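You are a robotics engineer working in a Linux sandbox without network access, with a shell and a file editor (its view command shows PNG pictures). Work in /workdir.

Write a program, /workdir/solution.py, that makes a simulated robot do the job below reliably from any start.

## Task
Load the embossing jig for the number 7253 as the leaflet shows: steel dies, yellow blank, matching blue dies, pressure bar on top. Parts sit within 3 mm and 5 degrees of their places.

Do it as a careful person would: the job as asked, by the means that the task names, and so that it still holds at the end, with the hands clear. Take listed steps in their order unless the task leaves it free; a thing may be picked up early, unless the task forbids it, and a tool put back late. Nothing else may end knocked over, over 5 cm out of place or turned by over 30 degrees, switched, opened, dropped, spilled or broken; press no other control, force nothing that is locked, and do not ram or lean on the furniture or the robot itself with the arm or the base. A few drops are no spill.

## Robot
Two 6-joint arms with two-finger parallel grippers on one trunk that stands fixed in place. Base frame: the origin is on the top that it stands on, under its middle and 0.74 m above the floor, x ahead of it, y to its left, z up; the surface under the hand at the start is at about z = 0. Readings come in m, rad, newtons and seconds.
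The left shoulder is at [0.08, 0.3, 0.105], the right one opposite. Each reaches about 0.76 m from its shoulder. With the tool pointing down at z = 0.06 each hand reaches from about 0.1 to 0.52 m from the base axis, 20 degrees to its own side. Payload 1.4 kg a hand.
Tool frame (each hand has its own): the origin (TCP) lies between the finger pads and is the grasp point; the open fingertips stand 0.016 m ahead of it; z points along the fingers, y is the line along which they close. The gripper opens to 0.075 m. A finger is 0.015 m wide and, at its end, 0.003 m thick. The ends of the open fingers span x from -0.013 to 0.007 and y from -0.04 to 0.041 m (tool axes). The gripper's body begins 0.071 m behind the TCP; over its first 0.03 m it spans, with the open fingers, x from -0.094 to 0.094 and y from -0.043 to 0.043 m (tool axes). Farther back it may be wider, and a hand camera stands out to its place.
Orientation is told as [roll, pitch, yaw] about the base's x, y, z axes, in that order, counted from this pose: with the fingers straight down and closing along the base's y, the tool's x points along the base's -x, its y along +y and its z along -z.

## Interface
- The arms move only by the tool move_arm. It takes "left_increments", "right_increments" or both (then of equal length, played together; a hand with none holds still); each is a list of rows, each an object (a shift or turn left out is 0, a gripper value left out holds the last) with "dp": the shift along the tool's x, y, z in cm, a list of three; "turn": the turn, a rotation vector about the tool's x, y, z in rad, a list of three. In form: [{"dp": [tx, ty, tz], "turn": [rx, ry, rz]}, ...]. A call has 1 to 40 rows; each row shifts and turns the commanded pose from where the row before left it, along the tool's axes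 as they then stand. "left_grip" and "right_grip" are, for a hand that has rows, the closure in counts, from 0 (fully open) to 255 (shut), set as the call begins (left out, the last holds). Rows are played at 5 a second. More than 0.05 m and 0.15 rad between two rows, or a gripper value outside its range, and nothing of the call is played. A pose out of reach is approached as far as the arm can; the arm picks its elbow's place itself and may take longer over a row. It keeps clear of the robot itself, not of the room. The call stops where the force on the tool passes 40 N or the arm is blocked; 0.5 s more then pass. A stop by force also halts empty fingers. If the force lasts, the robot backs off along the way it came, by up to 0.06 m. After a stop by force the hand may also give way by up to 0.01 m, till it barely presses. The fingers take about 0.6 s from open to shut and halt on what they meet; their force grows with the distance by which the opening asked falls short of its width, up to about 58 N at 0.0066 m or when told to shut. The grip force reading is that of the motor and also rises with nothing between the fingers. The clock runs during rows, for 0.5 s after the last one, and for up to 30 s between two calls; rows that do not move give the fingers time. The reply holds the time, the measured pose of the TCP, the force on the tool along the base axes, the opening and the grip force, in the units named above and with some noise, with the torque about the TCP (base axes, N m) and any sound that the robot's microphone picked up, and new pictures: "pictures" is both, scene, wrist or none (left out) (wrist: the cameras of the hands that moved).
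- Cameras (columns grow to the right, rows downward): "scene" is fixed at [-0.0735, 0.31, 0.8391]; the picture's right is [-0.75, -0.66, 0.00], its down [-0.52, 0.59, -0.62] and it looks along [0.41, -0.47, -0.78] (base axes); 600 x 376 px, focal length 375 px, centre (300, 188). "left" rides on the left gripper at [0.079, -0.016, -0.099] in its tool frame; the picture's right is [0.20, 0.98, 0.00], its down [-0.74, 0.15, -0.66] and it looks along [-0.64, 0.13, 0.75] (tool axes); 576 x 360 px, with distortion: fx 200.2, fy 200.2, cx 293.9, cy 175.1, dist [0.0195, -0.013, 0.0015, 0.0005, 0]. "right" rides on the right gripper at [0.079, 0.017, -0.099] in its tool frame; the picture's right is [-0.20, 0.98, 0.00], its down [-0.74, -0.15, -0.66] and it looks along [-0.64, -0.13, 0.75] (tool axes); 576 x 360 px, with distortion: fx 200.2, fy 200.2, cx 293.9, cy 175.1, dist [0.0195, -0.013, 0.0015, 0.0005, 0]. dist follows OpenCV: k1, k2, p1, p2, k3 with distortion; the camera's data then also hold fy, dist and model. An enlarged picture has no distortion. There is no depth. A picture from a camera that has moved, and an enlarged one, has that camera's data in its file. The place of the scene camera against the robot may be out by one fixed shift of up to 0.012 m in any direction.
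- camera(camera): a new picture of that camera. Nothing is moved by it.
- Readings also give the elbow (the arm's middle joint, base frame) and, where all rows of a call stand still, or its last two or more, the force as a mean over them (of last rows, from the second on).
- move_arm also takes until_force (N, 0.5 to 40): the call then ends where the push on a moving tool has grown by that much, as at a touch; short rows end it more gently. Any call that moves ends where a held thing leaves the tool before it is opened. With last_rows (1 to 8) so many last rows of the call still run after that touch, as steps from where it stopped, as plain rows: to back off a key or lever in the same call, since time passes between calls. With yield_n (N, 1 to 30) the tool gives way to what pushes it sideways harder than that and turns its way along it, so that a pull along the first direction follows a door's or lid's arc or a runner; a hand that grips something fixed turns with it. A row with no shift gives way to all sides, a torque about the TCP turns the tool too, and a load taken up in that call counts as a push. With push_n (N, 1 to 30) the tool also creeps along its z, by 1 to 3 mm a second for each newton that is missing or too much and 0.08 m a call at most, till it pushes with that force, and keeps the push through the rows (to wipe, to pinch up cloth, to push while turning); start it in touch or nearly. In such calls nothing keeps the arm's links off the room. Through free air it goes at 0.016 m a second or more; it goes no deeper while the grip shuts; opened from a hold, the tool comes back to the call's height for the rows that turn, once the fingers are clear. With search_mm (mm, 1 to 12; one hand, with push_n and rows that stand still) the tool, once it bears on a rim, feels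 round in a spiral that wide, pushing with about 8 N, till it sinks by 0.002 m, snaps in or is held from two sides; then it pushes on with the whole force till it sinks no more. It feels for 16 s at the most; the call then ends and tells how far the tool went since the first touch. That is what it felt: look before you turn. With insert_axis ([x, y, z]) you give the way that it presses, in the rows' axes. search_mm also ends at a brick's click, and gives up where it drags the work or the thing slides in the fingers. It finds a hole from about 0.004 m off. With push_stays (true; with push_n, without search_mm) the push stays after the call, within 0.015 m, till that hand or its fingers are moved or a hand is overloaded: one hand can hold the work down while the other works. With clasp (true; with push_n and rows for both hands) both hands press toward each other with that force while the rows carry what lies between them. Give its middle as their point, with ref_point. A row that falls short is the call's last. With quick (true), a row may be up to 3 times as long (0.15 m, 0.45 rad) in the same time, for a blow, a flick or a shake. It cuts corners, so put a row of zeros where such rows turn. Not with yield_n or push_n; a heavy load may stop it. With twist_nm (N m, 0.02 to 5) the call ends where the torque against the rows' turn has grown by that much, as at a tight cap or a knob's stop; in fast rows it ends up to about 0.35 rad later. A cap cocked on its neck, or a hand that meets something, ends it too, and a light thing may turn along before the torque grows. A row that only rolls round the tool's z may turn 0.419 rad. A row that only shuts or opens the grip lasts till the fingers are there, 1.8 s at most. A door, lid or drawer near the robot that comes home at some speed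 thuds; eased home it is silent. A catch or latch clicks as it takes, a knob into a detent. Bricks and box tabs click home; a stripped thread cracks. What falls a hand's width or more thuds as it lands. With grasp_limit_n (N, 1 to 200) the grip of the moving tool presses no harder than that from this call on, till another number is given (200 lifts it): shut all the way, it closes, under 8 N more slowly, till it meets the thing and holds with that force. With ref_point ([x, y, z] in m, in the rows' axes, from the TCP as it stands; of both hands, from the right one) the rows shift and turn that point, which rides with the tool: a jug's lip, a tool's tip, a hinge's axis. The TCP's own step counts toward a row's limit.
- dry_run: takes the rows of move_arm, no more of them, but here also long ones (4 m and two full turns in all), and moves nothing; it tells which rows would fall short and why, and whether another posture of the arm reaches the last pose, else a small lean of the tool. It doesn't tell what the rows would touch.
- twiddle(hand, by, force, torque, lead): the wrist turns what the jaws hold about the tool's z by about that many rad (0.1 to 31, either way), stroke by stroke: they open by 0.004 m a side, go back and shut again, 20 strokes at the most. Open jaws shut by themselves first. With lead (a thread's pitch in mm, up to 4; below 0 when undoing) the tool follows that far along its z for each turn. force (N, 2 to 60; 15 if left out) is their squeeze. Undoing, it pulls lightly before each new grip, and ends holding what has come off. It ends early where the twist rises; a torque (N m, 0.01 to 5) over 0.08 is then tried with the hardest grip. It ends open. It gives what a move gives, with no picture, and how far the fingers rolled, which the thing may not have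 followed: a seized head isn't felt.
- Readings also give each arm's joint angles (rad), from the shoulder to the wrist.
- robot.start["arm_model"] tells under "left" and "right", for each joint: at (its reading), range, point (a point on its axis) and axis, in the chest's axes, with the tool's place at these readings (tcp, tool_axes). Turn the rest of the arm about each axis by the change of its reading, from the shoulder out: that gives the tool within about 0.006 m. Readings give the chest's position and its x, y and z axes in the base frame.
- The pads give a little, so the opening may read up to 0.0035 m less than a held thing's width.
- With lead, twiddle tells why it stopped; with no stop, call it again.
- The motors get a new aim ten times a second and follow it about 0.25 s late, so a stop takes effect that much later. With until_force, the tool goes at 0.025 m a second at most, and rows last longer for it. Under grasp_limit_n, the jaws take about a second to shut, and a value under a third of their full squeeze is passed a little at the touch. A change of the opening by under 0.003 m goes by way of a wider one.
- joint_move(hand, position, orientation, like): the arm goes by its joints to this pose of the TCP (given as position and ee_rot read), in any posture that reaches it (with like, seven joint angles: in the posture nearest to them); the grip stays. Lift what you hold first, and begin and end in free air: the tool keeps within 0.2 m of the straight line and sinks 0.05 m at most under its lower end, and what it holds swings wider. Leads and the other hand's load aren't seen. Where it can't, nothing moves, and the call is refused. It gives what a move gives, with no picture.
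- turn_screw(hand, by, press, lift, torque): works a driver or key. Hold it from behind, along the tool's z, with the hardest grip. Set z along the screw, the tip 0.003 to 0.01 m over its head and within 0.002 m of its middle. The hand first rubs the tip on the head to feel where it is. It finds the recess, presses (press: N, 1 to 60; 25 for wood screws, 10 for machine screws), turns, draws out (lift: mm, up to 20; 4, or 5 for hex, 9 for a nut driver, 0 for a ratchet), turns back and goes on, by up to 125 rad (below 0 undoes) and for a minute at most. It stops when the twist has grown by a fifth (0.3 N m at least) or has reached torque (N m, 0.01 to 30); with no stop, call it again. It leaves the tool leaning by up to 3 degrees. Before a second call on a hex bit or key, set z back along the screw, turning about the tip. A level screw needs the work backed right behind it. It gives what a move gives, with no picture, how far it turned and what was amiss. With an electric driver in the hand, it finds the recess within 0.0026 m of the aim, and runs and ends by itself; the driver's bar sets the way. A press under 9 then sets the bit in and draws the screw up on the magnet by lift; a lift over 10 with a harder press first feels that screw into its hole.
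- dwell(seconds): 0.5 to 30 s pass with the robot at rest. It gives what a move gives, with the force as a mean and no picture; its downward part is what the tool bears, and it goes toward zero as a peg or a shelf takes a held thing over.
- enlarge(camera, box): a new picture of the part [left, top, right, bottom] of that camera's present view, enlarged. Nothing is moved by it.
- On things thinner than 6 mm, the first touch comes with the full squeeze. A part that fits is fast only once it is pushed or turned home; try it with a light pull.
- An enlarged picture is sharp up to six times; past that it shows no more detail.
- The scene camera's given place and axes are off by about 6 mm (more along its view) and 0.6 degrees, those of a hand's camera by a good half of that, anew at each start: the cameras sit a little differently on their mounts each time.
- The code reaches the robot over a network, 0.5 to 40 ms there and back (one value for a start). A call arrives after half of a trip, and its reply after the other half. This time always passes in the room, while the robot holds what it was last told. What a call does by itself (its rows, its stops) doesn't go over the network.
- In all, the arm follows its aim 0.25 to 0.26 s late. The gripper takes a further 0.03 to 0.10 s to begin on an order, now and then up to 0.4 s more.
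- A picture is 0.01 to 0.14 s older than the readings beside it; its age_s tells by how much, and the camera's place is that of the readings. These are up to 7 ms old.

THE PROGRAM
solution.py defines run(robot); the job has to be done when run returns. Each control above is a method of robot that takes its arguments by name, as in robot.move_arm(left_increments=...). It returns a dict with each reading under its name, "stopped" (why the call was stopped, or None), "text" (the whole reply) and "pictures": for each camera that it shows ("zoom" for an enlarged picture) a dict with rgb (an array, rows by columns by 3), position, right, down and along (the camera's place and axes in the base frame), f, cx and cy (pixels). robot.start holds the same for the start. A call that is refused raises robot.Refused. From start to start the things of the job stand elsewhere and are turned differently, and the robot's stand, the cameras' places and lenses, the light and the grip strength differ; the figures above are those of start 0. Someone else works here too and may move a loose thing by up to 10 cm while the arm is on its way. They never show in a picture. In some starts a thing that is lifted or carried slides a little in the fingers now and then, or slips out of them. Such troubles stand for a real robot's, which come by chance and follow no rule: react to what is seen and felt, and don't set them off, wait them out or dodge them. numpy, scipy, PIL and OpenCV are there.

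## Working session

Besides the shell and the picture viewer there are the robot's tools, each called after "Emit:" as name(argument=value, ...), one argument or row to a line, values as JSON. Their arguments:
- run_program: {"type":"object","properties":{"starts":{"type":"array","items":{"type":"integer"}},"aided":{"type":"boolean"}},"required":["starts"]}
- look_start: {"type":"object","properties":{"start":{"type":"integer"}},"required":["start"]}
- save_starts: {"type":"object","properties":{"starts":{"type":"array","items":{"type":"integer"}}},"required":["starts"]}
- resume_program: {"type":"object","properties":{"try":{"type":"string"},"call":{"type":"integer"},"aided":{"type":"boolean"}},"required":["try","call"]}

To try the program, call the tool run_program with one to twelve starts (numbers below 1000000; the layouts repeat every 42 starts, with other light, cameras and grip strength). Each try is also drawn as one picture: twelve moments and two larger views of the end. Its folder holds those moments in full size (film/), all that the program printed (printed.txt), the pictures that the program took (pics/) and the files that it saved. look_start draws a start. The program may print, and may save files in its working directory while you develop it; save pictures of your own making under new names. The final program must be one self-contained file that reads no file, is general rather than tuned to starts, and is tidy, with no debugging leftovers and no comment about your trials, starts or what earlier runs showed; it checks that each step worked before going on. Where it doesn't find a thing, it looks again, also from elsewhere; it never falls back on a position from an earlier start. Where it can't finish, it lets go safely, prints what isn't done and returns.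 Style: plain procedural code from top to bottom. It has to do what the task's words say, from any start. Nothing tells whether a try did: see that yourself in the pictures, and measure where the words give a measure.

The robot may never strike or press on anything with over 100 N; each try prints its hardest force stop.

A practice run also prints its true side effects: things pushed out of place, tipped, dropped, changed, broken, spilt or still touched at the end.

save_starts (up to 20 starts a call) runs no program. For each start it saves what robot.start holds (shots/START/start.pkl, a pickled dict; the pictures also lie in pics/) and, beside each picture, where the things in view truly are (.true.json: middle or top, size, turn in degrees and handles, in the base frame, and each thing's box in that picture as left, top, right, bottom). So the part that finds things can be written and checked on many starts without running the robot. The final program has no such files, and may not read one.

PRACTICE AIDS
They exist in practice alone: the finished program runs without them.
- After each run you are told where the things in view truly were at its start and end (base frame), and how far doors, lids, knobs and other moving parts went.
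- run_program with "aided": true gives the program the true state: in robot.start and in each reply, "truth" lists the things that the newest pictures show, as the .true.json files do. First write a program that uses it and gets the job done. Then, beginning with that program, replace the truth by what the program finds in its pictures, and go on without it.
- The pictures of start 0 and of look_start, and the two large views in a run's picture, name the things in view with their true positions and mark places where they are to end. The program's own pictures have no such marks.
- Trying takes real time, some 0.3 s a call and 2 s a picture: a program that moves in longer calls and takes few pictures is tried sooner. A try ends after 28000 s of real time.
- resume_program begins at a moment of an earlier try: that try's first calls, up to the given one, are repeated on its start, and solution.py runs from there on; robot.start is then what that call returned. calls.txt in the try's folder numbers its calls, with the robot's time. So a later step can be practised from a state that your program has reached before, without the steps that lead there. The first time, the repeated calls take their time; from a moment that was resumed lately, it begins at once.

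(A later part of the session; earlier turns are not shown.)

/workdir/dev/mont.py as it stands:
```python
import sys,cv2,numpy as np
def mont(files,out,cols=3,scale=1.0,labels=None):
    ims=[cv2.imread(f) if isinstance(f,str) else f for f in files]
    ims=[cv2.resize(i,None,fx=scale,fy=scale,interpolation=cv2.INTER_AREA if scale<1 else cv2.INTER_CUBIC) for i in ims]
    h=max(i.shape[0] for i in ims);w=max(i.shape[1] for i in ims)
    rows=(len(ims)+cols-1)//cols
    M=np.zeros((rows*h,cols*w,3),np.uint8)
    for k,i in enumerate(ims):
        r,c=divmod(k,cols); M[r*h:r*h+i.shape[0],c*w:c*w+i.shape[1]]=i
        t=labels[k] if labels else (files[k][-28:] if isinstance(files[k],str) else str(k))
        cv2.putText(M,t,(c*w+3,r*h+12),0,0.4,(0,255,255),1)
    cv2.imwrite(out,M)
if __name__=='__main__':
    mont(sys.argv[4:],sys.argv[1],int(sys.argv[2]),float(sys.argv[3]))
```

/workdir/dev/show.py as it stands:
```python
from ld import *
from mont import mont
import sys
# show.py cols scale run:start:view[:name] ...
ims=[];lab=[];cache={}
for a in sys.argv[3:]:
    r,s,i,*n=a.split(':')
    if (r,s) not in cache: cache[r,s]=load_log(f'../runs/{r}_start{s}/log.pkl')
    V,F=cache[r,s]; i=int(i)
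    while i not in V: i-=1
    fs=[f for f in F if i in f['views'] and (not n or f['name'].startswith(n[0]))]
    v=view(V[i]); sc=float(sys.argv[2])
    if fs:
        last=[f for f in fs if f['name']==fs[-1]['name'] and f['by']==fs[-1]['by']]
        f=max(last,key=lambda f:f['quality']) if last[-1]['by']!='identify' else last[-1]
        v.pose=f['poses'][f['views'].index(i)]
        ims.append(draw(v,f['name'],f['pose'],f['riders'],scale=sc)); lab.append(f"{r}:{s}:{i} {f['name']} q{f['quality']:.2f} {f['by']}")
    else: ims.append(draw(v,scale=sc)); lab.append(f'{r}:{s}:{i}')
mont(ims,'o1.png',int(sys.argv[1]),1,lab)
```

```bash
cd /workdir; ls runs | tail -20; cut -c1-210 runs/012_start6/dbg.txt | head -150
```

```text
006_start12
006_start14
006_start2
006_start24
006_start5
006_start9
007_start14
007_start25
007_start5
008_start24
009_start1
010_start1
011_start1
011_start2
012_start1
012_start2
012_start3
012_start6
013_start2
014_start2
[  5    8] mount left [ 76.6 -11.1 -99. ]
[  9   16] mount right [  76.7   16.1 -100.8]
[ 26   45] calib left [ 0.1  0.2  0.9 -0.5  1.1 -0.8  0.5  0. ] [274.2 -80.6   6.1] r[0.  0.3] y154.3
[ 40   70] calib right [-0.1  0.9 -0.2 -1.8  1.9  1.2 -0.2  0. ] [280.  -78.4   5. ] r[ 0.6 -0.3] y154.8
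[ 72  121]   thing jig [280.  -78.4   5. ] r[ 0.6 -0.3] y154.8
[ 72  121]   thing steel 5 [141.2 102.7   0. ] r[-0.  0.] y47.3
[ 72  121]   thing steel 3 [291.1 293.4   0. ] r[-0.  0.] y105.6
[ 72  121]   thing steel 7 [149.8 189.5   0. ] r[-0.  0.] y164.3
[ 72  121]   thing steel 2 [342.9 109.8   0. ] r[0. 0.] y-173.3
[ 72  121]   thing blank [488.8  46.9  18. ] r[-0.  0.] y179.2
[ 72  121]   thing bar [ 523.3 -262.9    0. ] r[-0.  0.] y5.9
[ 72  121]   thing blue 5 [ 427.3 -476.8    0. ] r[0. 0.] y-92.0
[ 72  121]   thing blue 2 [ 353.  -341.1    0. ] r[0. 0.] y-154.3
[ 72  121]   thing blue 7 [ 211.4 -467.5    0. ] r[-0.  0.] y50.4
[ 72  121]   thing blue 3 [ 263.9 -360.1    0. ] r[-0.  0.] y101.6
[ 72  121] survey found 11
[ 72  121] === LOAD steel 7 call 72
[ 73  122] dry right hand would fall short: row 20 (row 20: the arm would meet the other arm; short by 0.004 m and 0.0 rad; no clear posture reaches the last pose from here; it does with the tool turned by [0.0
[ 74  122] GRASP steel 7 right cost 1.5 span 32 z-axis [ -0.  -34.2 -94. ] at [149.8 189.5   0. ] r[-0.  0.] y164.3
[ 76  128]  sight [154.  183.6   0.2] r[-0.  0.] y164.3 TRUE[152 178 z0 y163 t0] tool [ 9.2  0.9 55.5] q0.79
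[ 80  131]  sight [156.5 182.8   0.9] r[-0.  0.] y163.8 TRUE[152 178 z0 y163 t0] tool [ 3.6  4.  38. ] q0.72
[ 82  134]  sight [156.4 182.9   0.3] r[-0.  0.] y163.9 TRUE[152 178 z0 y163 t0] tool [ 0.2  4.5 23. ] q0.72
[ 84  136]  sight [156.2 182.8   0. ] r[-0.  0.] y163.9 TRUE[152 178 z0 y163 t0] tool [-0.3  4.6 22.1] q0.86
[ 86  138]  sight [156.2 182.8   0.2] r[-0.  0.] y163.9 TRUE[152 178 z0 y163 t0] tool [-0.6  4.4 18.5] q0.84
[ 89  142]  held [ 0.7 -0.5 20.1] [ -30.5   -0.5 -177.3] w31.4
[ 92  149]  both beside 1.7 above [45.4 45.1] rel [-0.6  1.5 45.2] r[0.3 0.4] y-0.6 q 0.68 0.87 F [ 1.2  1.  -2.5] in [ 0.5 -0.5 20.3] TRUE[337 -120 z67 y153 t1]
[ 99  157]  both beside 0.7 above [33.  33.1] rel [-0.1 -0.6 33. ] r[-0.1 -0.5] y0.3 q 0.68 0.79 F [ 0.  -0.2 -3.5] in [ 0.5 -0.4 20.3] TRUE[337 -117 z55 y154 t0]
[102  161]  both beside 1.2 above [27.6 28. ] rel [-1.2 -0.3 27.8] r[-0.5  0.2] y-0.1 q 0.70 0.75 F [1.1 0.1 5.2] in [ 0.9 -0.4 19.8] TRUE[338 -118 z50 y154 t0]
[110  170]  both beside 1.0 above [34.  33.8] rel [-0.   1.  33.9] r[ 0.3 -0.3] y0.2 q 0.70 0.74 F [-1.1 -0.7 -2.9] in [ 1.5 -0.2 19.1] TRUE[337 -118 z55 y154 t0]
[114  174]  both beside 0.6 above [32.1 32.5] rel [-0.2 -0.4 32.3] r[-0.4  0.2] y-0.5 q 0.69 0.79 F [ 2.3  0.9 -2.4] in [ 0.9 -0.4 19.8] TRUE[337 -117 z54 y154 t0]
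[117  178]  both beside 1.2 above [24.1 24.3] rel [-0.3 -1.1 24.2] r[-0.3  0.1] y0.1 q 0.73 0.71 F [ 0.  -0.7 -2. ] in [ 1.2 -0.3 19.4] TRUE[338 -116 z46 y154 t0]
[123  186] SEATED steel 7 [0.4 0.6 0.5] r[0.8 0.2] y-0.2 q0.62 jig [278.1 -78.9   4.3] r[0.1 0.5] y155.4
[123  186] === LOAD steel 2 call 123
[124  187] GRASP steel 2 right cost 0.4 span 32 z-axis [ -0.  -17.4 -98.5] at [342.9 109.8   0. ] r[0. 0.] y-173.3
[126  190]  sight [351.4  96.4  -1.9] r[0. 0.] y-173.0 TRUE[347 89 z0 y-175 t0] tool [10.5 -6.6 70.8] q0.80
[132  196]  sight [352.8  95.   -1.9] r[0. 0.] y-173.3 TRUE[347 89 z0 y-175 t0] tool [ 2.8  3.9 36.4] q0.79
[134  198]  sight [353.2  94.6  -1.7] r[0. 0.] y-173.4 TRUE[347 89 z0 y-175 t0] tool [ 1.4  2.5 17.7] q0.73
[136  200]  sight [353.1  94.7  -1.6] r[0. 0.] y-173.4 TRUE[347 89 z0 y-175 t0] tool [ 0.2  3.3 14.6] q0.86
[138  201]  sight [353.   94.7  -1.3] r[0. 0.] y-173.4 TRUE[347 89 z0 y-175 t0] tool [-1.   2.9 18.1] q0.90
[141  206]  held [-0.1 -0.5 19.5] [ -15.1    0.3 -179.4] w31.3
[144  212]  both beside 1.8 above [42.7 42. ] rel [ 0.7  1.4 42.4] r[ 0.7 -0.1] y0.6 q 0.79 0.88 F [-0.5  0.9 -1.6] in [ 0.7 -0.4 18.7] TRUE[292 -95 z63 y154 t1]
[151  219]  both beside 0.4 above [34. 34.] rel [ 0.3 -0.2 34. ] r[ 0.  -0.4] y0.2 q 0.78 0.85 F [-0.5 -0.4 -2.3] in [ 0.7 -0.3 18.7] TRUE[293 -94 z55 y154 t1]
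[154  223]  both beside 0.3 above [23.4 23.8] rel [-0.2  0.1 23.6] r[-0.4 -0.2] y0.0 q 0.74 0.80 F [-0.3  0.1 -1.9] in [ 0.7 -0.3 18.6] TRUE[293 -94 z44 y154 t1]
[160  232] SEATED steel 2 [-0.2  0.4  0.3] r[0.9 0.2] y-0.2 q0.69 jig [278.4 -78.    5.1] r[0.1 0.4] y155.2
[160  232] === LOAD steel 5 call 160
[161  233] GRASP steel 5 right cost 0.2 span 32 z-axis [  0.   17.4 -98.5] at [141.2 102.7   0. ] r[-0.  0.] y47.3
[163  237]  sight [141.9  97.2   3.4] r[-0.  0.] y47.0 TRUE[141 89 z0 y46 t0] tool [ 5.2  2.5 58.7] q0.73
[166  240]  sight [142.8  96.1   1.4] r[-0.  0.] y47.0 TRUE[141 89 z0 y46 t0] tool [-0.4  1.8 41.3] q0.87
[168  242]  sight [144.1  95.7   1.6] r[-0.  0.] y46.9 TRUE[141 89 z0 y46 t0] tool [-0.1  2.1 21. ] q0.65
[170  244]  sight [144.5  95.5   1.4] r[-0.  0.] y46.8 TRUE[141 89 z0 y46 t0] tool [-0.9  1.6 18.5] q0.77
[172  245]  sight [144.5  95.4   1.7] r[-0.  0.] y46.8 TRUE[141 89 z0 y46 t0] tool [-0.6  0.2 18.5] q0.78
[175  250]  held [-3.2 -0.1 18. ] [-14.4   0.4 179.4] w31.4
[178  257]  both beside 5.2 above [40.4 41.9] rel [ 2.  -4.8 41.1] r[-1.6  0.2] y-0.2 q 0.05 0.06 F [ 0.6  1.3 -2.2] in [-3.8 -0.4 18.7] TRUE[248 -68 z62 y154 t2]
[183  263]  both beside 0.3 above [33.6 33.5] rel [ 0.2  0.1 33.5] r[0.1 0.3] y0.1 q 0.84 0.62 F [-1.3 -1.3 -1.6] in [-3.6 -0.4 18.5] TRUE[248 -72 z55 y154 t0]
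[186  267]  both beside 0.2 above [22.4 22.4] rel [-0.1  0.1 22.4] r[-0.   0.5] y0.1 q 0.85 0.65 F [-0.2  0.3 -1. ] in [-3.4 -0.4 18.3] TRUE[249 -72 z43 y154 t0]
[192  276] SEATED steel 5 [-0.1  0.  -0.1] r[0.1 0.4] y-0.0 q0.74 jig [277.5 -77.9   4.9] r[-0.2  0.7] y155.2
[192  276] === LOAD steel 3 call 192
[194  280] GRASP steel 3 left cost 0.0 span 32 z-axis [   0.    0. -100.] at [291.1 293.4   0. ] r[-0.  0.] y105.6
[196  283]  sight [293.5 286.6  -0.7] r[-0.  0.] y105.0 TRUE[298 280 z0 y104 t0] tool [ 8.4  4.8 60.1] q0.86
[202  288]  sight [293.5 286.8  -0.9] r[-0.  0.] y104.9 TRUE[298 280 z0 y104 t0] tool [-0.1  1.4 39.3] q0.85
[204  290]  sight [293.5 286.8  -1.1] r[-0.  0.] y105.1 TRUE[298 280 z0 y104 t0] tool [ 0.1  2.1 20.7] q0.86
[206  292]  sight [293.5 286.6  -0.8] r[-0.  0.] y104.9 TRUE[298 280 z0 y104 t0] tool [ 0.5  3.1 18. ] q0.85
[208  293]  sight [293.7 286.7  -0.8] r[-0.  0.] y105.0 TRUE[298 280 z0 y104 t0] tool [-0.3  0.3 19.5] q0.85
[211  298]  held [ 0.1  0.3 19.9] [  0.5   0.4 179.9] w31.6
[214  308]  held [-0.6  0.5 20.6] [  0.8   0.7 179.9] w31.6
[219  314]  aside
[220  315] GRASP steel 3 left cost 0.0 span 32 z-axis [   0.    0. -100.] at [290.9 269.1   0. ] r[-0.  0.] y-29.9
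[222  319]  sight [289.8 269.2  -0.9] r[-0.  0.] y-29.7 TRUE[292 262 z0 y-31 t0] tool [ 1.3 -1.2 62.1] q0.88
[224  321]  sight [289.6 268.6  -1. ] r[-0.  0.] y-29.8 TRUE[292 262 z0 y-31 t0] tool [-0.3 -1.2 41. ] q0.82
[226  323]  sight [289.5 268.6  -1.2] r[-0.  0.] y-29.8 TRUE[292 262 z0 y-31 t0] tool [ 0.3 -0.9 19.1] q0.77
[229  328]  held [-1.2  0.3 18.6] [  -0.6   -0.3 -179.7] w31.7
[232  337]  both beside 2.0 above [41.1 40.7] rel [ 0.3 -1.9 40.9] r[ 0.4 -0.1] y0.8 q 0.79 0.65 F [ 0.7  0.1 -1.9] in [-1.2  0.4 18.8] TRUE[204 -49 z61 y155 t0]
[239  345]  both beside 0.7 above [32.2 32.2] rel [ 0.3  0.6 32.2] r[ 0.1 -0.1] y-0.2 q 0.80 0.66 F [ 1.  -0.1 -1.9] in [-1.2  0.4 18.9] TRUE[203 -51 z52 y154 t0]
[242  350]  both beside 0.7 above [23.  22.9] rel [ 0.7  0.  23. ] r[ 0.1 -0. ] y-0.0 q 0.78 0.67 F [ 0.5 -0.2 -2.1] in [-1.3  0.4 19. ] TRUE[203 -50 z43 y154 t0]
[248  358] SEATED steel 3 [ 0.5 -0.2  1.3] r[ 0. -0.] y0.1 q0.72 jig [278.  -78.    6.3] r[0.  0.3] y154.9
[248  358] === LOAD blank call 248
[249  358] GRASP blank left cost 1.5 span 45 z-axis [  0.   34.2 -94. ] at [488.8  46.9  18. ] r[-0.  0.] y179.2
[251  362]  sight [492.5  70.8  16.1] r[-0.  0.] y179.1 TRUE[487 33 z18 y-92 t0] tool [ 4.8 16.6 60. ] q0.90
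[255  365]  sight [492.2  70.8  16.5] r[-0.  0.] y179.1 TRUE[487 33 z18 y-92 t0] tool [-0.2 -4.6 29.2] q0.73
[257  368]  sight [492.1  70.8  15.9] r[-0.  0.] y179.1 TRUE[487 33 z18 y-92 t0] tool [-0.3 -4.8 14.6] q0.64
[259  369]  sight [491.8  70.8  15.7] r[-0.  0.] y179.2 TRUE[487 33 z18 y-92 t0] tool [-1.2 -4.6 12.1] q0.60
[261  371]  sight [491.8  70.8  16. ] r[-0.  0.] y179.1 TRUE[487 33 z18 y-92 t0] tool [ 0.8 -5.6  6.9] q0.51
[264  376]  held [4.8 0.2 7.5] [ -31.2   -0.3 -177.2] w44.1
[267  383]  both beside 2.2 above [35.1 28.2] rel [ 1.4  1.1 31.6] r[ 2.6 -1.2] y-0.6 q 0.66 0.75 F [-0.1 -0.1  1.8] in [4.8 0.2 7.4] TRUE[303 -101 z65 y-26 t2]
[274  393]  both beside 4.5 above [29.   5.9] rel [ 2.6  5.8 17.5] r[8.8 0.4] y0.4 q 0.64 0.86 F [ 0.  -0.2  3.7] in [4.7 0.1 8.6] TRUE[303 -102 z42 y-26 t9]
[281  403]  both beside 2.0 above [28.7  1.4] rel [-0.3 -2.6 15.1] r[10.4 -0.3] y0.1 q 0.67 0.96 F [-1.3  1.4 -0.8] in [ 4.3  0.1 10.4] TRUE[297 -96 z37 y-26 t11]
[288  412]  both beside 1.2 above [27.2  0.6] rel [ 0.1  1.  13.9] r[10.2 -0.2] y0.2 q 0.76 0.95 F [-0.3 -0.7  1.6] in [ 3.7  0.2 12. ] TRUE[300 -97 z36 y-26 t10]
[289  413] MOVE ['left hand out of reach, approached as far as the arm can: row 1 (row 1: joint 4 at its end (1 is at the shoulder); short by 0.002 m and 0.087 rad)']
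[295  422]  both beside 3.6 above [27.9  1.3] rel [-1.7  5.5 14.6] r[10.2 -2. ] y0.5 q 0.75 0.96 F [-1.3 -0.4  0.9] in [ 3.6  0.2 12.1] TRUE[305 -97 z36 y-25 t11]
[302  434]  both beside 4.2 above [28.1  1.4] rel [-1.8  6.4 14.7] r[10.2 -2.3] y0.7 q 0.75 0.95 F [-0.2 -2.2  0.9] in [ 3.7  0.1 12. ] TRUE[306 -98 z36 y-25 t11]
[305  440]  both beside 7.2 above [28.9  0.3] rel [-1.8 13.  14.6] r[11.  -2.3] y0.5 q 0.73 0.96 F [-2.3  0.8  2.6] in [ 3.7  0.1 11.9] TRUE[312 -100 z35 y-25 t12]
[313  454]  both beside 5.0 above [28.3  1.5] rel [-1.9  8.6 14.9] r[10.3 -2.6] y0.7 q 0.76 0.96 F [-1.6 -0.5  1. ] in [ 3.7  0.1 12. ] TRUE[308 -98 z36 y-25 t11]
[320  466]  both beside 5.1 above [28.2  0.9] rel [-1.8  8.8 14.5] r[10.5 -2.4] y0.8 q 0.76 0.95 F [-0.4 -0.8  1.2] in [ 3.7  0.1 12. ] TRUE[308 -98 z36 y-25 t12]
[327  479]  both beside 4.3 above [28.  2.] rel [-1.8  6.4 15. ] r[10.  -2.5] y0.8 q 0.76 0.96 F [-3.5  1.  -0.9] in [ 3.7  0.1 12. ] TRUE[306 -97 z37 y-25 t11]
[334  491]  both beside 4.5 above [28.1  1.1] rel [-1.8  7.1 14.6] r[10.3 -2.6] y0.7 q 0.75 0.96 F [-2.1 -0.2  0.5] in [ 3.7  0.1 12. ] TRUE[307 -98 z36 y-25 t12]
[341  503]  both beside 4.5 above [27.9  1.1] rel [-1.9  6.3 14.5] r[10.3 -2.7] y0.8 q 0.77 0.96 F [ 0.7 -3.6  2.5] in [ 3.7  0.1 12. ] TRUE[306 -97 z36 y-25 t12]
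[344  508]  both beside 7.6 above [29.   1.2] rel [-1.8 13.9 15.1] r[10.7 -2.4] y0.6 q 0.74 0.95 F [-1.4  1.   3.2] in [ 3.7  0.1 11.8] TRUE[313 -101 z36 y-25 t12]
[352  527]  both beside 6.1 above [28.4  0.6] rel [-1.9 10.9 14.5] r[10.7 -2.4] y0.7 q 0.77 0.96 F [ 0.1 -1.4  2.5] in [ 3.7  0.1 11.9] TRUE[310 -99 z35 y-25 t12]
[359  544]  both beside 4.9 above [28.9  2.7] rel [-1.8  8.3 15.8] r[10.  -2.4] y0.7 q 0.74 0.96 F [-0.9 -1.3  0.7] in [ 3.7  0.1 11.8] TRUE[308 -98 z38 y-25 t11]
[366  562]  both beside 5.1 above [28.6  1.4] rel [-1.8  8.8 15. ] r[10.5 -2.6] y0.8 q 0.76 0.96 F [-1.5  0.6  0.5] in [ 3.7  0.1 11.8] TRUE[308 -98 z36 y-25 t12]
[373  578]  both beside 5.0 above [28.4  1.5] rel [-1.8  8.6 14.9] r[10.3 -2.5] y0.7 q 0.75 0.95 F [-1.3  1.1 -0.5] in [ 3.7  0.1 11.9] TRUE[308 -98 z36 y-25 t11]
[380  593]  both beside 5.0 above [28.7  1.9] rel [-1.9  8.3 15.3] r[10.3 -2.6] y0.7 q 0.74 0.96 F [-2.5  1.1 -1.2] in [ 3.7  0.1 11.9] TRUE[308 -98 z37 y-25 t11]
[383  600]  both beside 8.5 above [29.4  1. ] rel [-2.2 15.7 15.2] r[10.9 -2.5] y0.8 q 0.76 0.96 F [-2.3  1.1  2.1] in [ 3.7  0.2 11.8] TRUE[314 -101 z36 y-25 t12]
[391  617]  both beside 5.9 above [29.   0.8] rel [-1.9 10.5 14.9] r[10.8 -2.1] y0.8 q 0.75 0.96 F [-0.5 -0.7  1.4] in [ 3.7  0.1 11.7] TRUE[310 -99 z36 y-25 t12]
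[398  629]  both beside 5.3 above [28.5  1. ] rel [-1.8  9.3 14.7] r[10.6 -2.4] y0.8 q 0.75 0.96 F [-0.3 -0.3  1.7] in [ 3.7  0.1 11.8] TRUE[309 -99 z36 y-25 t12]
[405  643]  both beside 5.6 above [28.4  0.7] rel [-2.   9.7 14.6] r[10.6 -2.4] y0.9 q 0.74 0.96 F [ 0.4 -1.2  2.2] in [ 3.7  0.1 11.8] TRUE[309 -99 z36 y-25 t12]
[412  657]  both beside 4.5 above [27.9  2.4] rel [-1.9  6.2 15.2] r[ 9.8 -2.6] y0.9 q 0.76 0.94 F [-0.2 -1.2  0.5] in [ 3.7  0.1 11.9] TRUE[306 -97 z37 y-25 t11]
[419  668]  both beside 5.4 above [28.5  1.4] rel [-2.   8.8 15. ] r[10.4 -2.5] y0.9 q 0.75 0.96 F [-1.  -0.6 -1.3] in [ 3.7  0.1 11.8] TRUE[308 -98 z36 y-25 t11]
[422  674]  both beside 8.3 above [29.3  1.3] rel [-1.9 15.3 15.3] r[10.8 -2.6] y0.6 q 0.75 0.96 F [-1.8  1.9  2.2] in [ 3.7  0.1 11.7] TRUE[314 -101 z36 y-25 t12]
[423  677] !! blank: the blank does not find its pins.
[427  688]  held [ 3.7  0.1 11.8] [-14.8   0.  179.4] w43.9
[435  699]  aside
[436  703] !! blank: the left arm has not got to its goal.
[438  705] GRASP blank right cost 0.0 span 45 z-axis [   0.    0. -100.] at [317.   43.6   0. ] r[0. 0.] y-119.8
[441  714]  sight [345.7  29.4  -0. ] r[0. 0.] y-119.6 TRUE[342 19 z0 y-31 t0] tool [  3.3 -28.7  53.6] q1.00
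[441  714] !! blank: the blank has been moved.
[443  715] GRASP blank right cost 0.0 span 45 z-axis [   0.    0. -100.] at [345.7  29.4  -0. ] r[0. 0.] y-119.6
[445  718]  sight [347.9  27.   -0.3] r[0. 0.] y-119.9 TRUE[342 19 z0 y-31 t0] tool [-0.9 -3.  55.2] q1.00
[448  721]  sight [347.1  27.1  -0.9] r[0. 0.] y-119.9 TRUE[342 19 z0 y-31 t0] tool [-0.   2.6 31.9] q1.00
[450  723]  sight [347.2  27.3  -0.6] r[0. 0.] y-119.8 TRUE[342 19 z0 y-31 t0] tool [-0.1  1.9 12.9] q0.98
[452  725]  sight [347.2  27.2  -0.7] r[0. 0.] y-119.8 TRUE[342 19 z0 y-31 t0] tool [-0.1  1.9 12.9] q0.99
[454  727]  sight [347.2  27.2  -0.8] r[0. 0.] y-119.8 TRUE[342 19 z0 y-31 t0] tool [-0.2  2.2 13. ] q0.97
[457  733]  held [-2.2 -0.1 12.7] [  -0.2   -0.1 -179.9] w43.9
[460  742]  both beside 1.6 above [29.  30.1] rel [ 1.3  0.6 29.6] r[-0.4  0.1] y0.2 q 0.83 0.99 F [0.8 0.7 0.5] in [-2.2 -0.3 12.7] TRUE[271 -82 z65 y154 t1]
[467  750]  both beside 0.9 above [18.1 17.5] rel [ 0.7 -0.3 17.8] r[ 0.2 -0.5] y-0.2 q 0.83 1.00 F [ 1.1  0.2 -0.6] in [-2.2 -0.3 12.6] TRUE[272 -83 z54 y154 t1]
[474  760]  both beside 0.6 above [17.6 17.7] rel [ 0.3 -0.4 17.7] r[-0.   0.3] y-0.2 q 0.86 1.00 F [-1.5 -0.9 -1. ] in [-2.2 -0.3 12.6] TRUE[272 -84 z54 y154 t0]
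[477  764]  both beside 0.5 above [6.1 6.4] rel [-0.3 -0.4  6.3] r[-0.1  0.2] y0.1 q 0.82 1.00 F [-0.5 -0.4  1. ] in [-2.2 -0.3 12.7] TRUE[272 -84 z43 y154 t1]
[483  771] SEATED blank [-0.2  0.   0.1] r[-0.3 -0.1] y0.2 q1.00 jig [277.4 -77.5   4.7] r[0.4 0.5] y155.1
[483  771] === LOAD blue 7 call 483
[484  771] GRASP blue 7 right cost 0.0 span 32 z-axis [   0.    0. -100.] at [ 211.4 -467.5    0. ] r[-0.  0.] y50.4
[486  775]  sight [ 211.1 -464.6    1.6] r[-0.  0.] y50.4 TRUE[204 -464 z0 y49 t0] tool [-3.4  1.6 59. ] q0.75
[489  778]  sight [ 211.8 -464.1    0.9] r[-0.  0.] y50.5 TRUE[204 -464 z0 y49 t0] tool [-0.7  2.5 39.4] q0.70
[491  780]  sight [ 212.  -463.5    0.9] r[-0.  0.] y50.7 TRUE[204 -464 z0 y49 t0] tool [-1.2  1.3 20.4] q0.71
[493  781]  sight [ 212.  -463.5    1.2] r[-0.  0.] y50.7 TRUE[204 -464 z0 y49 t0] tool [ 0.1  2.9 18.1] q0.70
[495  783]  sight [ 212.1 -463.7    1. ] r[-0.  0.] y50.7 TRUE[204 -464 z0 y49 t0] tool [ 0.7  1.9 19.4] q0.73
[498  787]  held [-2.9 -0.5 20.7] [  -0.4    1.2 -179.9] w30.8
[501  795]  both beside 3.0 above [30.4 30.3] rel [-1.3  2.5 30.3] r[ 0.2 -0.2] y-0.6 q 0.12 0.07 F [0.5 0.  0. ] in [-2.  -0.4 19.6] TRUE[338 -119 z68 y153 t0]
[504  798]  both beside 0.2 above [17.1 17.2] rel [-0.1  0.1 17.2] r[-0.1 -0.1] y0.2 q 0.77 0.60 F [ 0.6 -0.1  0.5] in [-1.9 -0.3 19.5] TRUE[338 -116 z54 y154 t0]
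[507  802]  both beside 0.7 above [4.1 4.2] rel [0.2 0.6 4.2] r[-0.1  0. ] y0.3 q 0.77 0.63 F [ 0.5 -0.3  0.8] in [-1.7 -0.3 19.2] TRUE[338 -116 z41 y154 t1]
[513  810] SEATED blue 7 [0.1 0.2 0.5] r[ 0.3 -0.3] y0.2 q0.70 jig [276.7 -77.9   4. ] r[-0.   0.1] y155.2
[513  810] === LOAD blue 2 call 513
[514  811] GRASP blue 2 right cost 0.2 span 32 z-axis [  0.   17.4 -98.5] at [ 353.  -341.1    0. ] r[0. 0.] y-154.3
[516  814]  sight [ 358.9 -337.5    0.7] r[0. 0.] y-154.9 TRUE[349 -340 z0 y-156 t0] tool [ 5.6 -1.7 60. ] q0.69
[518  816]  sight [ 359.  -336.3    0.7] r[0. 0.] y-154.8 TRUE[349 -340 z0 y-156 t0] tool [ 0.8  1.  40.3] q0.75
[520  819]  sight [ 358.7 -335.4    0.2] r[0. 0.] y-154.8 TRUE[349 -340 z0 y-156 t0] tool [ 0.   1.7 20.6] q0.75
[523  824]  held [-5.7 -0.3 20. ] [-15.5   0.1 179.2] w30.9
[526  831]  both beside 2.2 above [26.9 28.2] rel [-2.2 -0.2 27.6] r[-1.4 -0.1] y0.0 q 0.75 0.68 F [0.5 0.2 0.5] in [-6.3 -0.3 20.7] TRUE[295 -95 z66 y154 t1]
[529  834]  both beside 0.6 above [15.9 16.2] rel [ 0.5 -0.1 16. ] r[-0.3 -0.7] y-0.1 q 0.70 0.68 F [-0.3 -0.1  0.9] in [-6.4 -0.2 20.7] TRUE[293 -94 z54 y154 t1]
[532  839]  both beside 0.5 above [4.7 4.7] rel [-0.2 -0.4  4.7] r[0.  0.4] y-0.1 q 0.69 0.71 F [ 0.8 -0.1 -0.1] in [-6.3 -0.3 20.6] TRUE[294 -94 z42 y154 t1]
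[538  848] SEATED blue 2 [0.2 0.7 1.4] r[0.4 0.5] y-0.4 q0.81 jig [276.5 -78.1   4.8] r[-0.3  0.4] y155.3
```

View /workdir/start0/pics/000_scene.png

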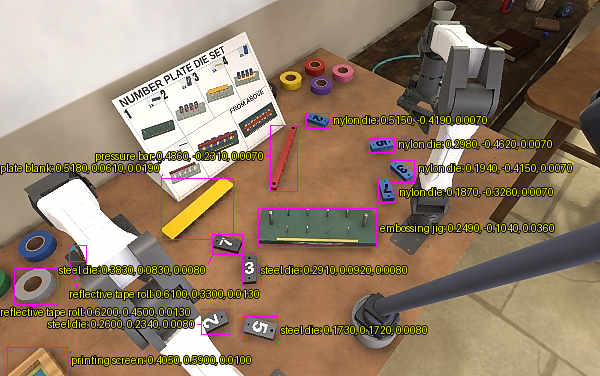

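```bash
cd /workdir; cut -c1-210 runs/012_start6/dbg.txt | tail -n +170 | head -60; echo; cut -c1-210 runs/012_start3/dbg.txt | tail -32
```

```text
[590  927] SEATED blue 5 [0.1 0.9 0.7] r[-0.1 -0. ] y0.1 q0.76 jig [277.  -76.1   6. ] r[-0.   0.3] y155.1
[590  927] === LOAD blue 3 call 590
[591  927] GRASP blue 3 right cost 0.0 span 32 z-axis [   0.    0. -100.] at [ 263.9 -360.1    0. ] r[-0.  0.] y101.6
[593  931]  sight [ 266.5 -356.8    0.9] r[-0.  0.] y101.7 TRUE[259 -358 z0 y101 t0] tool [-1.4  6.2 60. ] q0.76
[597  934]  sight [ 267.1 -355.6    0.5] r[-0.  0.] y102.1 TRUE[259 -358 z0 y101 t0] tool [-0.8  2.9 39. ] q0.70
[599  936]  sight [ 266.8 -355.6    0.2] r[-0.  0.] y102.1 TRUE[259 -358 z0 y101 t0] tool [-0.5  1.1 20.8] q0.70
[601  938]  sight [ 266.8 -355.4    0.4] r[-0.  0.] y102.1 TRUE[259 -358 z0 y101 t0] tool [-0.3  1.6 19.2] q0.70
[604  942]  held [-1.6 -0.2 18.7] [  1.3  -0.3 179.9] w30.8
[607  950]  both beside 2.0 above [27.4 27.3] rel [-0.6 -1.9 27.4] r[0.2 0. ] y0.2 q 0.86 0.61 F [0.9 0.9 1.1] in [-1.6 -0.2 18.8] TRUE[205 -49 z64 y154 t0]
[613  956]  both beside 0.4 above [16.1 16. ] rel [ 0.1 -0.3 16. ] r[ 0.1 -0.1] y0.1 q 0.85 0.62 F [ 0.  -0.3 -0.2] in [-1.6 -0.2 18.7] TRUE[204 -49 z53 y154 t0]
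[616  962]  both beside 0.4 above [5.8 5.7] rel [0.2 0.3 5.7] r[ 0.1 -0.2] y0.1 q 0.86 0.64 F [ 0.  -0.2  0.2] in [-1.5 -0.1 18.7] TRUE[204 -50 z43 y154 t0]
[622  977] SEATED blue 3 [0.2 0.4 0.9] r[-0.  -0.2] y0.1 q0.76 jig [276.8 -75.8   5.9] r[0.2 0.1] y155.0
[622  977] === LOAD bar call 622
[623  978] GRASP bar right cost 0.0 span 18 z-axis [   0.    0. -100.] at [ 523.3 -262.9    0. ] r[-0.  0.] y5.9
[625  981]  sight [ 521.9 -276.     1.9] r[-0.  0.] y5.7 TRUE[512 -273 z0 y-85 t0] tool [ 0.5 12.4 63.9] q0.98
[628  984]  sight [ 521.6 -276.1    0.8] r[-0.  0.] y5.7 TRUE[512 -273 z0 y-85 t0] tool [-0.2 -1.8 40.7] q1.00
[630  986]  sight [ 521.4 -276.2    0.9] r[-0.  0.] y5.7 TRUE[512 -273 z0 y-85 t0] tool [ 0.2 -1.8 20.8] q0.97
[632  988]  sight [ 521.1 -276.1    1.3] r[-0.  0.] y5.8 TRUE[512 -273 z0 y-85 t0] tool [-0.4 -2.1 17.3] q0.96
[634  990]  sight [ 521.1 -276.1    1.4] r[-0.  0.] y5.7 TRUE[512 -273 z0 y-85 t0] tool [ 0.3 -2.2 20.4] q0.97
[637  994]  held [-2.2  0.1 20.6] [  -1.3    4.2 -179.9] w17.5
[640 1003]  both beside 3.1 above [28.7 27.8] rel [ 1.1  2.8 28.2] r[ 0.2 -1.8] y0.0 q 0.84 0.94 F [ 0.5  0.6 -5.3] in [-2.2 -0.  20.2] TRUE[281 -89 z74 y154 t2]
[646 1011]  both beside 0.7 above [25.9 25.1] rel [ 0.2 -0.1 25.5] r[ 0.2 -0.2] y0.2 q 0.82 0.94 F [-0.2 -0.3 -5.6] in [-2.2  0.1 19.6] TRUE[278 -87 z72 y154 t3]
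[649 1018]  both beside 1.4 above [24.4 24.1] rel [-1.   0.2 24.2] r[0.1 0.7] y0.2 q 0.80 0.96 F [ 0.3 -0.1  6.2] in [-2.2 -0.  19.5] TRUE[279 -86 z71 y154 t4]
[657 1028]  both beside 0.5 above [25.1 23.7] rel [ 0.   0.1 24.4] r[ 0.4 -0.1] y-0.2 q 0.82 0.98 F [ 0.4 -0.7 -5.3] in [-2.2  0.1 19.4] TRUE[279 -87 z71 y154 t3]
[660 1035]  both beside 0.8 above [24.6 23.8] rel [-0.2  0.2 24.2] r[0.2 0.7] y-0.3 q 0.82 0.98 F [ 0.8 -0.5  7.5] in [-2.2  0.1 19.5] TRUE[279 -87 z71 y154 t4]
[665 1042]  both beside 0.6 above [24.3 25.1] rel [ 0.3  0.  24.7] r[-0.2 -0.2] y-0.2 q 0.84 1.00 F [ 1.1  0.5 -4.2] in [-2.2 -0.  19.7] TRUE[279 -87 z71 y154 t3]
[668 1050]  both beside 0.7 above [24.5 23.3] rel [ 0.2  0.2 23.9] r[0.3 0.7] y-0.2 q 0.83 0.94 F [2.1 0.  6.7] in [-2.2 -0.1 19.8] TRUE[279 -87 z71 y154 t4]
[672 1056]  both beside 0.5 above [24.8 25.2] rel [ 0.4 -0.1 25. ] r[-0.1 -0.2] y-0.1 q 0.83 0.96 F [-0.1 -1.5 -5. ] in [-2.2 -0.1 20. ] TRUE[279 -87 z71 y154 t3]
[675 1063]  both beside 1.1 above [24.9 23.1] rel [-1.   0.4 24. ] r[0.4 0.6] y0.0 q 0.83 0.95 F [ 2.4 -0.4  7.3] in [-2.2 -0.  19.7] TRUE[279 -86 z71 y154 t3]
[676 1065] !! bar: the bar does not find its pins.
[679 1069]  both beside 1.2 above [30.7 31.6] rel [-0.7  0.  31.1] r[-0.2  0.2] y0.2 q 0.82 0.94 F [-0.7  0.2 -4. ] in [-2.2 -0.1 20.2] TRUE[279 -86 z78 y154 t3]
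[685 1075]  both beside 0.2 above [25.6 24.6] rel [-0.   0.1 25.1] r[ 0.3 -0. ] y0.1 q 0.82 1.00 F [-0.6 -1.1 -5.9] in [-2.2 -0.  19.9] TRUE[279 -87 z72 y154 t3]
[688 1082]  both beside 2.0 above [24.6 23. ] rel [-1.4  0.5 23.8] r[0.4 0.9] y0.3 q 0.84 0.97 F [2.2 0.3 6.2] in [-2.2 -0.1 19.9] TRUE[280 -86 z71 y154 t4]
[693 1088]  both beside 0.6 above [25.1 25.9] rel [-0.1 -0.4 25.5] r[-0.2 -0.1] y-0.1 q 0.83 0.96 F [ 0.   0.2 -4.5] in [-2.2 -0.1 20. ] TRUE[278 -86 z72 y154 t3]
[696 1095]  both beside 0.6 above [24.5 23.1] rel [ 0.1 -0.5 23.8] r[0.3 0.5] y-0.1 q 0.81 0.98 F [ 0.4 -1.4  8. ] in [-2.2 -0.1 19.9] TRUE[278 -87 z71 y154 t3]
[701 1101] BUDGET
[701 1101] end

[596  937]  both beside 0.5 above [16.4 16.3] rel [ 0.4  0.3 16.4] r[ 0.1 -0.1] y-0.1 q 0.78 0.71 F [ 0.1  0.1 -1.3] in [-0.7 -0.  19. ] TRUE[274 -68 z53 y-15 t1]
[599  943]  both beside 0.9 above [5.6 4.7] rel [ 0.  -0.9  5.2] r[ 1.  -0.4] y0.1 q 0.77 0.61 F [0.1 1.2 0. ] in [-0.3 -0.1 19. ] TRUE[273 -69 z42 y-15 t1]
[605  958] SEATED blue 5 [-0.1 -0.4  0.4] r[-0.7  0. ] y0.1 q0.77 jig [252.6 -58.6   5.5] r[-0.2  0.2] y-14.3
[605  958] === LOAD blue 3 call 605
[606  958] GRASP blue 3 right cost 0.0 span 32 z-axis [   0.    0. -100.] at [ 359.1 -375.8    0. ] r[-0.  0.] y-59.7
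[608  962]  sight [ 358.2 -375.8    0.5] r[-0.  0.] y-59.5 TRUE[352 -378 z0 y-60 t0] tool [ 0.6 -1.2 60.8] q0.87
[611  965]  sight [ 358.2 -375.5   -0.2] r[-0.  0.] y-59.5 TRUE[352 -378 z0 y-60 t0] tool [ 0.8 -2.  40. ] q0.69
[613  967]  sight [ 358.1 -375.6   -0.2] r[-0.  0.] y-59.5 TRUE[352 -378 z0 y-60 t0] tool [ 0.  -1.8 20.4] q0.73
[616  972]  held [-1.4 -0.2 20.2] [  1.4  -0.3 179.9] w30.5
[619  980]  both beside 2.6 above [29.2 29.2] rel [-2.1 -1.6 29.2] r[0.  0.2] y-0.2 q 0.79 0.70 F [-0.2 -0.7  0.5] in [-1.4 -0.2 20.1] TRUE[319 -82 z67 y-15 t0]
[624  987]  both beside 0.4 above [15.7 15.3] rel [ 0.1  0.4 15.5] r[ 0.4 -0.7] y0.2 q 0.79 0.64 F [-1.7 -1.  -1.2] in [-1.5 -0.4 20.3] TRUE[321 -81 z53 y-15 t0]
[627  994]  both beside 0.1 above [5.6 5.1] rel [-0.   0.   5.4] r[ 0.5 -0.8] y0.2 q 0.78 0.69 F [ 0.8  0.5 -0.1] in [-1.4 -0.4 20.1] TRUE[321 -81 z43 y-15 t0]
[633 1008] SEATED blue 3 [-0.1 -0.1  0.3] r[-0.8 -0. ] y-0.1 q0.78 jig [253.2 -59.    5.5] r[0.1 0.1] y-14.5
[633 1008] === LOAD bar call 633
[634 1008] GRASP bar right cost 0.0 span 18 z-axis [   0.    0. -100.] at [ 453.5 -152.9    0. ] r[-0.  0.] y1.3
[636 1011]  sight [ 454.4 -159.7    2. ] r[-0.  0.] y1.1 TRUE[448 -160 z0 y-89 t0] tool [-0.3  7.5 60.5] q0.99
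[638 1013]  sight [ 454.2 -159.7    2.1] r[-0.  0.] y1.2 TRUE[448 -160 z0 y-89 t0] tool [ 0.  -1.6 39.6] q0.99
[640 1015]  sight [ 453.9 -159.7    1.2] r[-0.  0.] y1.1 TRUE[448 -160 z0 y-89 t0] tool [ 1.1 -3.1 22.8] q0.98
[642 1017]  sight [ 453.6 -159.7    1. ] r[-0.  0.] y1.2 TRUE[448 -160 z0 y-89 t0] tool [ 0.3 -2.6 19.8] q0.98
[645 1022]  held [-2.7 -0.2 18.7] [  -1.2    2.5 -179.7] w17.6
[648 1030]  both beside 6.1 above [33.  29.7] rel [ 4.5  3.8 31.3] r[ 0.8 -1.2] y0.1 q 0.81 0.94 F [ 1.9  0.7 -3. ] in [-2.7 -0.1 17.5] TRUE[256 -69 z78 y165 t1]
[654 1036]  both beside 1.4 above [26.4 25.1] rel [-0.5 -1.1 25.8] r[0.3 0.1] y0.2 q 0.79 0.98 F [-0.1  0.3 -6.1] in [-2.7 -0.1 16.8] TRUE[253 -63 z74 y165 t2]
[661 1043]  both beside 2.2 above [26.3 25.3] rel [-1.7 -0.6 25.8] r[0.2 0.1] y0.2 q 0.80 0.99 F [ 1.1  1.  -3.3] in [-2.7 -0.1 16.6] TRUE[254 -62 z74 y165 t2]
[668 1050]  both beside 1.2 above [24.  25.6] rel [ 0.6  0.6 24.8] r[-0.4 -0. ] y-0.2 q 0.78 1.00 F [ 1.1  0.  -5.2] in [-2.7 -0.1 16.8] TRUE[254 -64 z72 y164 t2]
[673 1056]  both beside 0.2 above [25.7 25.5] rel [ 0.2 -0.  25.6] r[ 0.  -0.1] y-0.0 q 0.81 0.98 F [ 1.2  0.1 -3.7] in [-2.7 -0.1 16.7] TRUE[254 -64 z73 y165 t2]
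[676 1063]  both beside 0.7 above [22.9 22.4] rel [ 0.2  0.1 22.7] r[0.1 0.3] y0.2 q 0.79 1.00 F [2.4 2.4 5.5] in [-2.7 -0.1 16.6] TRUE[254 -64 z71 y165 t2]
[683 1072]  both beside 0.2 above [24.5 24.8] rel [-0.1 -0.1 24.6] r[-0.1  0. ] y0.1 q 0.81 1.00 F [-1.6 -0.1 -4.8] in [-2.7 -0.1 16.7] TRUE[254 -63 z73 y165 t2]
[686 1080]  both beside 0.9 above [22.8 22.5] rel [-0.7  0.1 22.7] r[0.1 0.1] y0.1 q 0.80 0.98 F [3.4 0.2 7. ] in [-2.7 -0.1 16.6] TRUE[254 -63 z71 y165 t2]
[694 1090]  both beside 1.3 above [23.3 24.8] rel [ 0.  -1.3 24. ] r[-0.4 -0.2] y-0.1 q 0.80 0.97 F [-0.8 -0.1 -5.9] in [-2.7 -0.1 16.7] TRUE[252 -63 z72 y165 t2]
[698 1095]  both beside 0.8 above [24.5 25. ] rel [-0.  -0.7 24.7] r[-0.1 -0.1] y0.2 q 0.80 0.98 F [ 0.8  1.4 -4.8] in [-2.7 -0.1 16.8] TRUE[253 -63 z73 y165 t2]
[701 1098] BUDGET
[701 1098] end
```

```bash
cd /workdir/dev; python3 show.py 3 1 012:6:251 012:6:255 012:6:264 012:6:266 012:6:441 012:6:457 012:6:459 012:6:473 012:6:474
```

```text
(no output)
```

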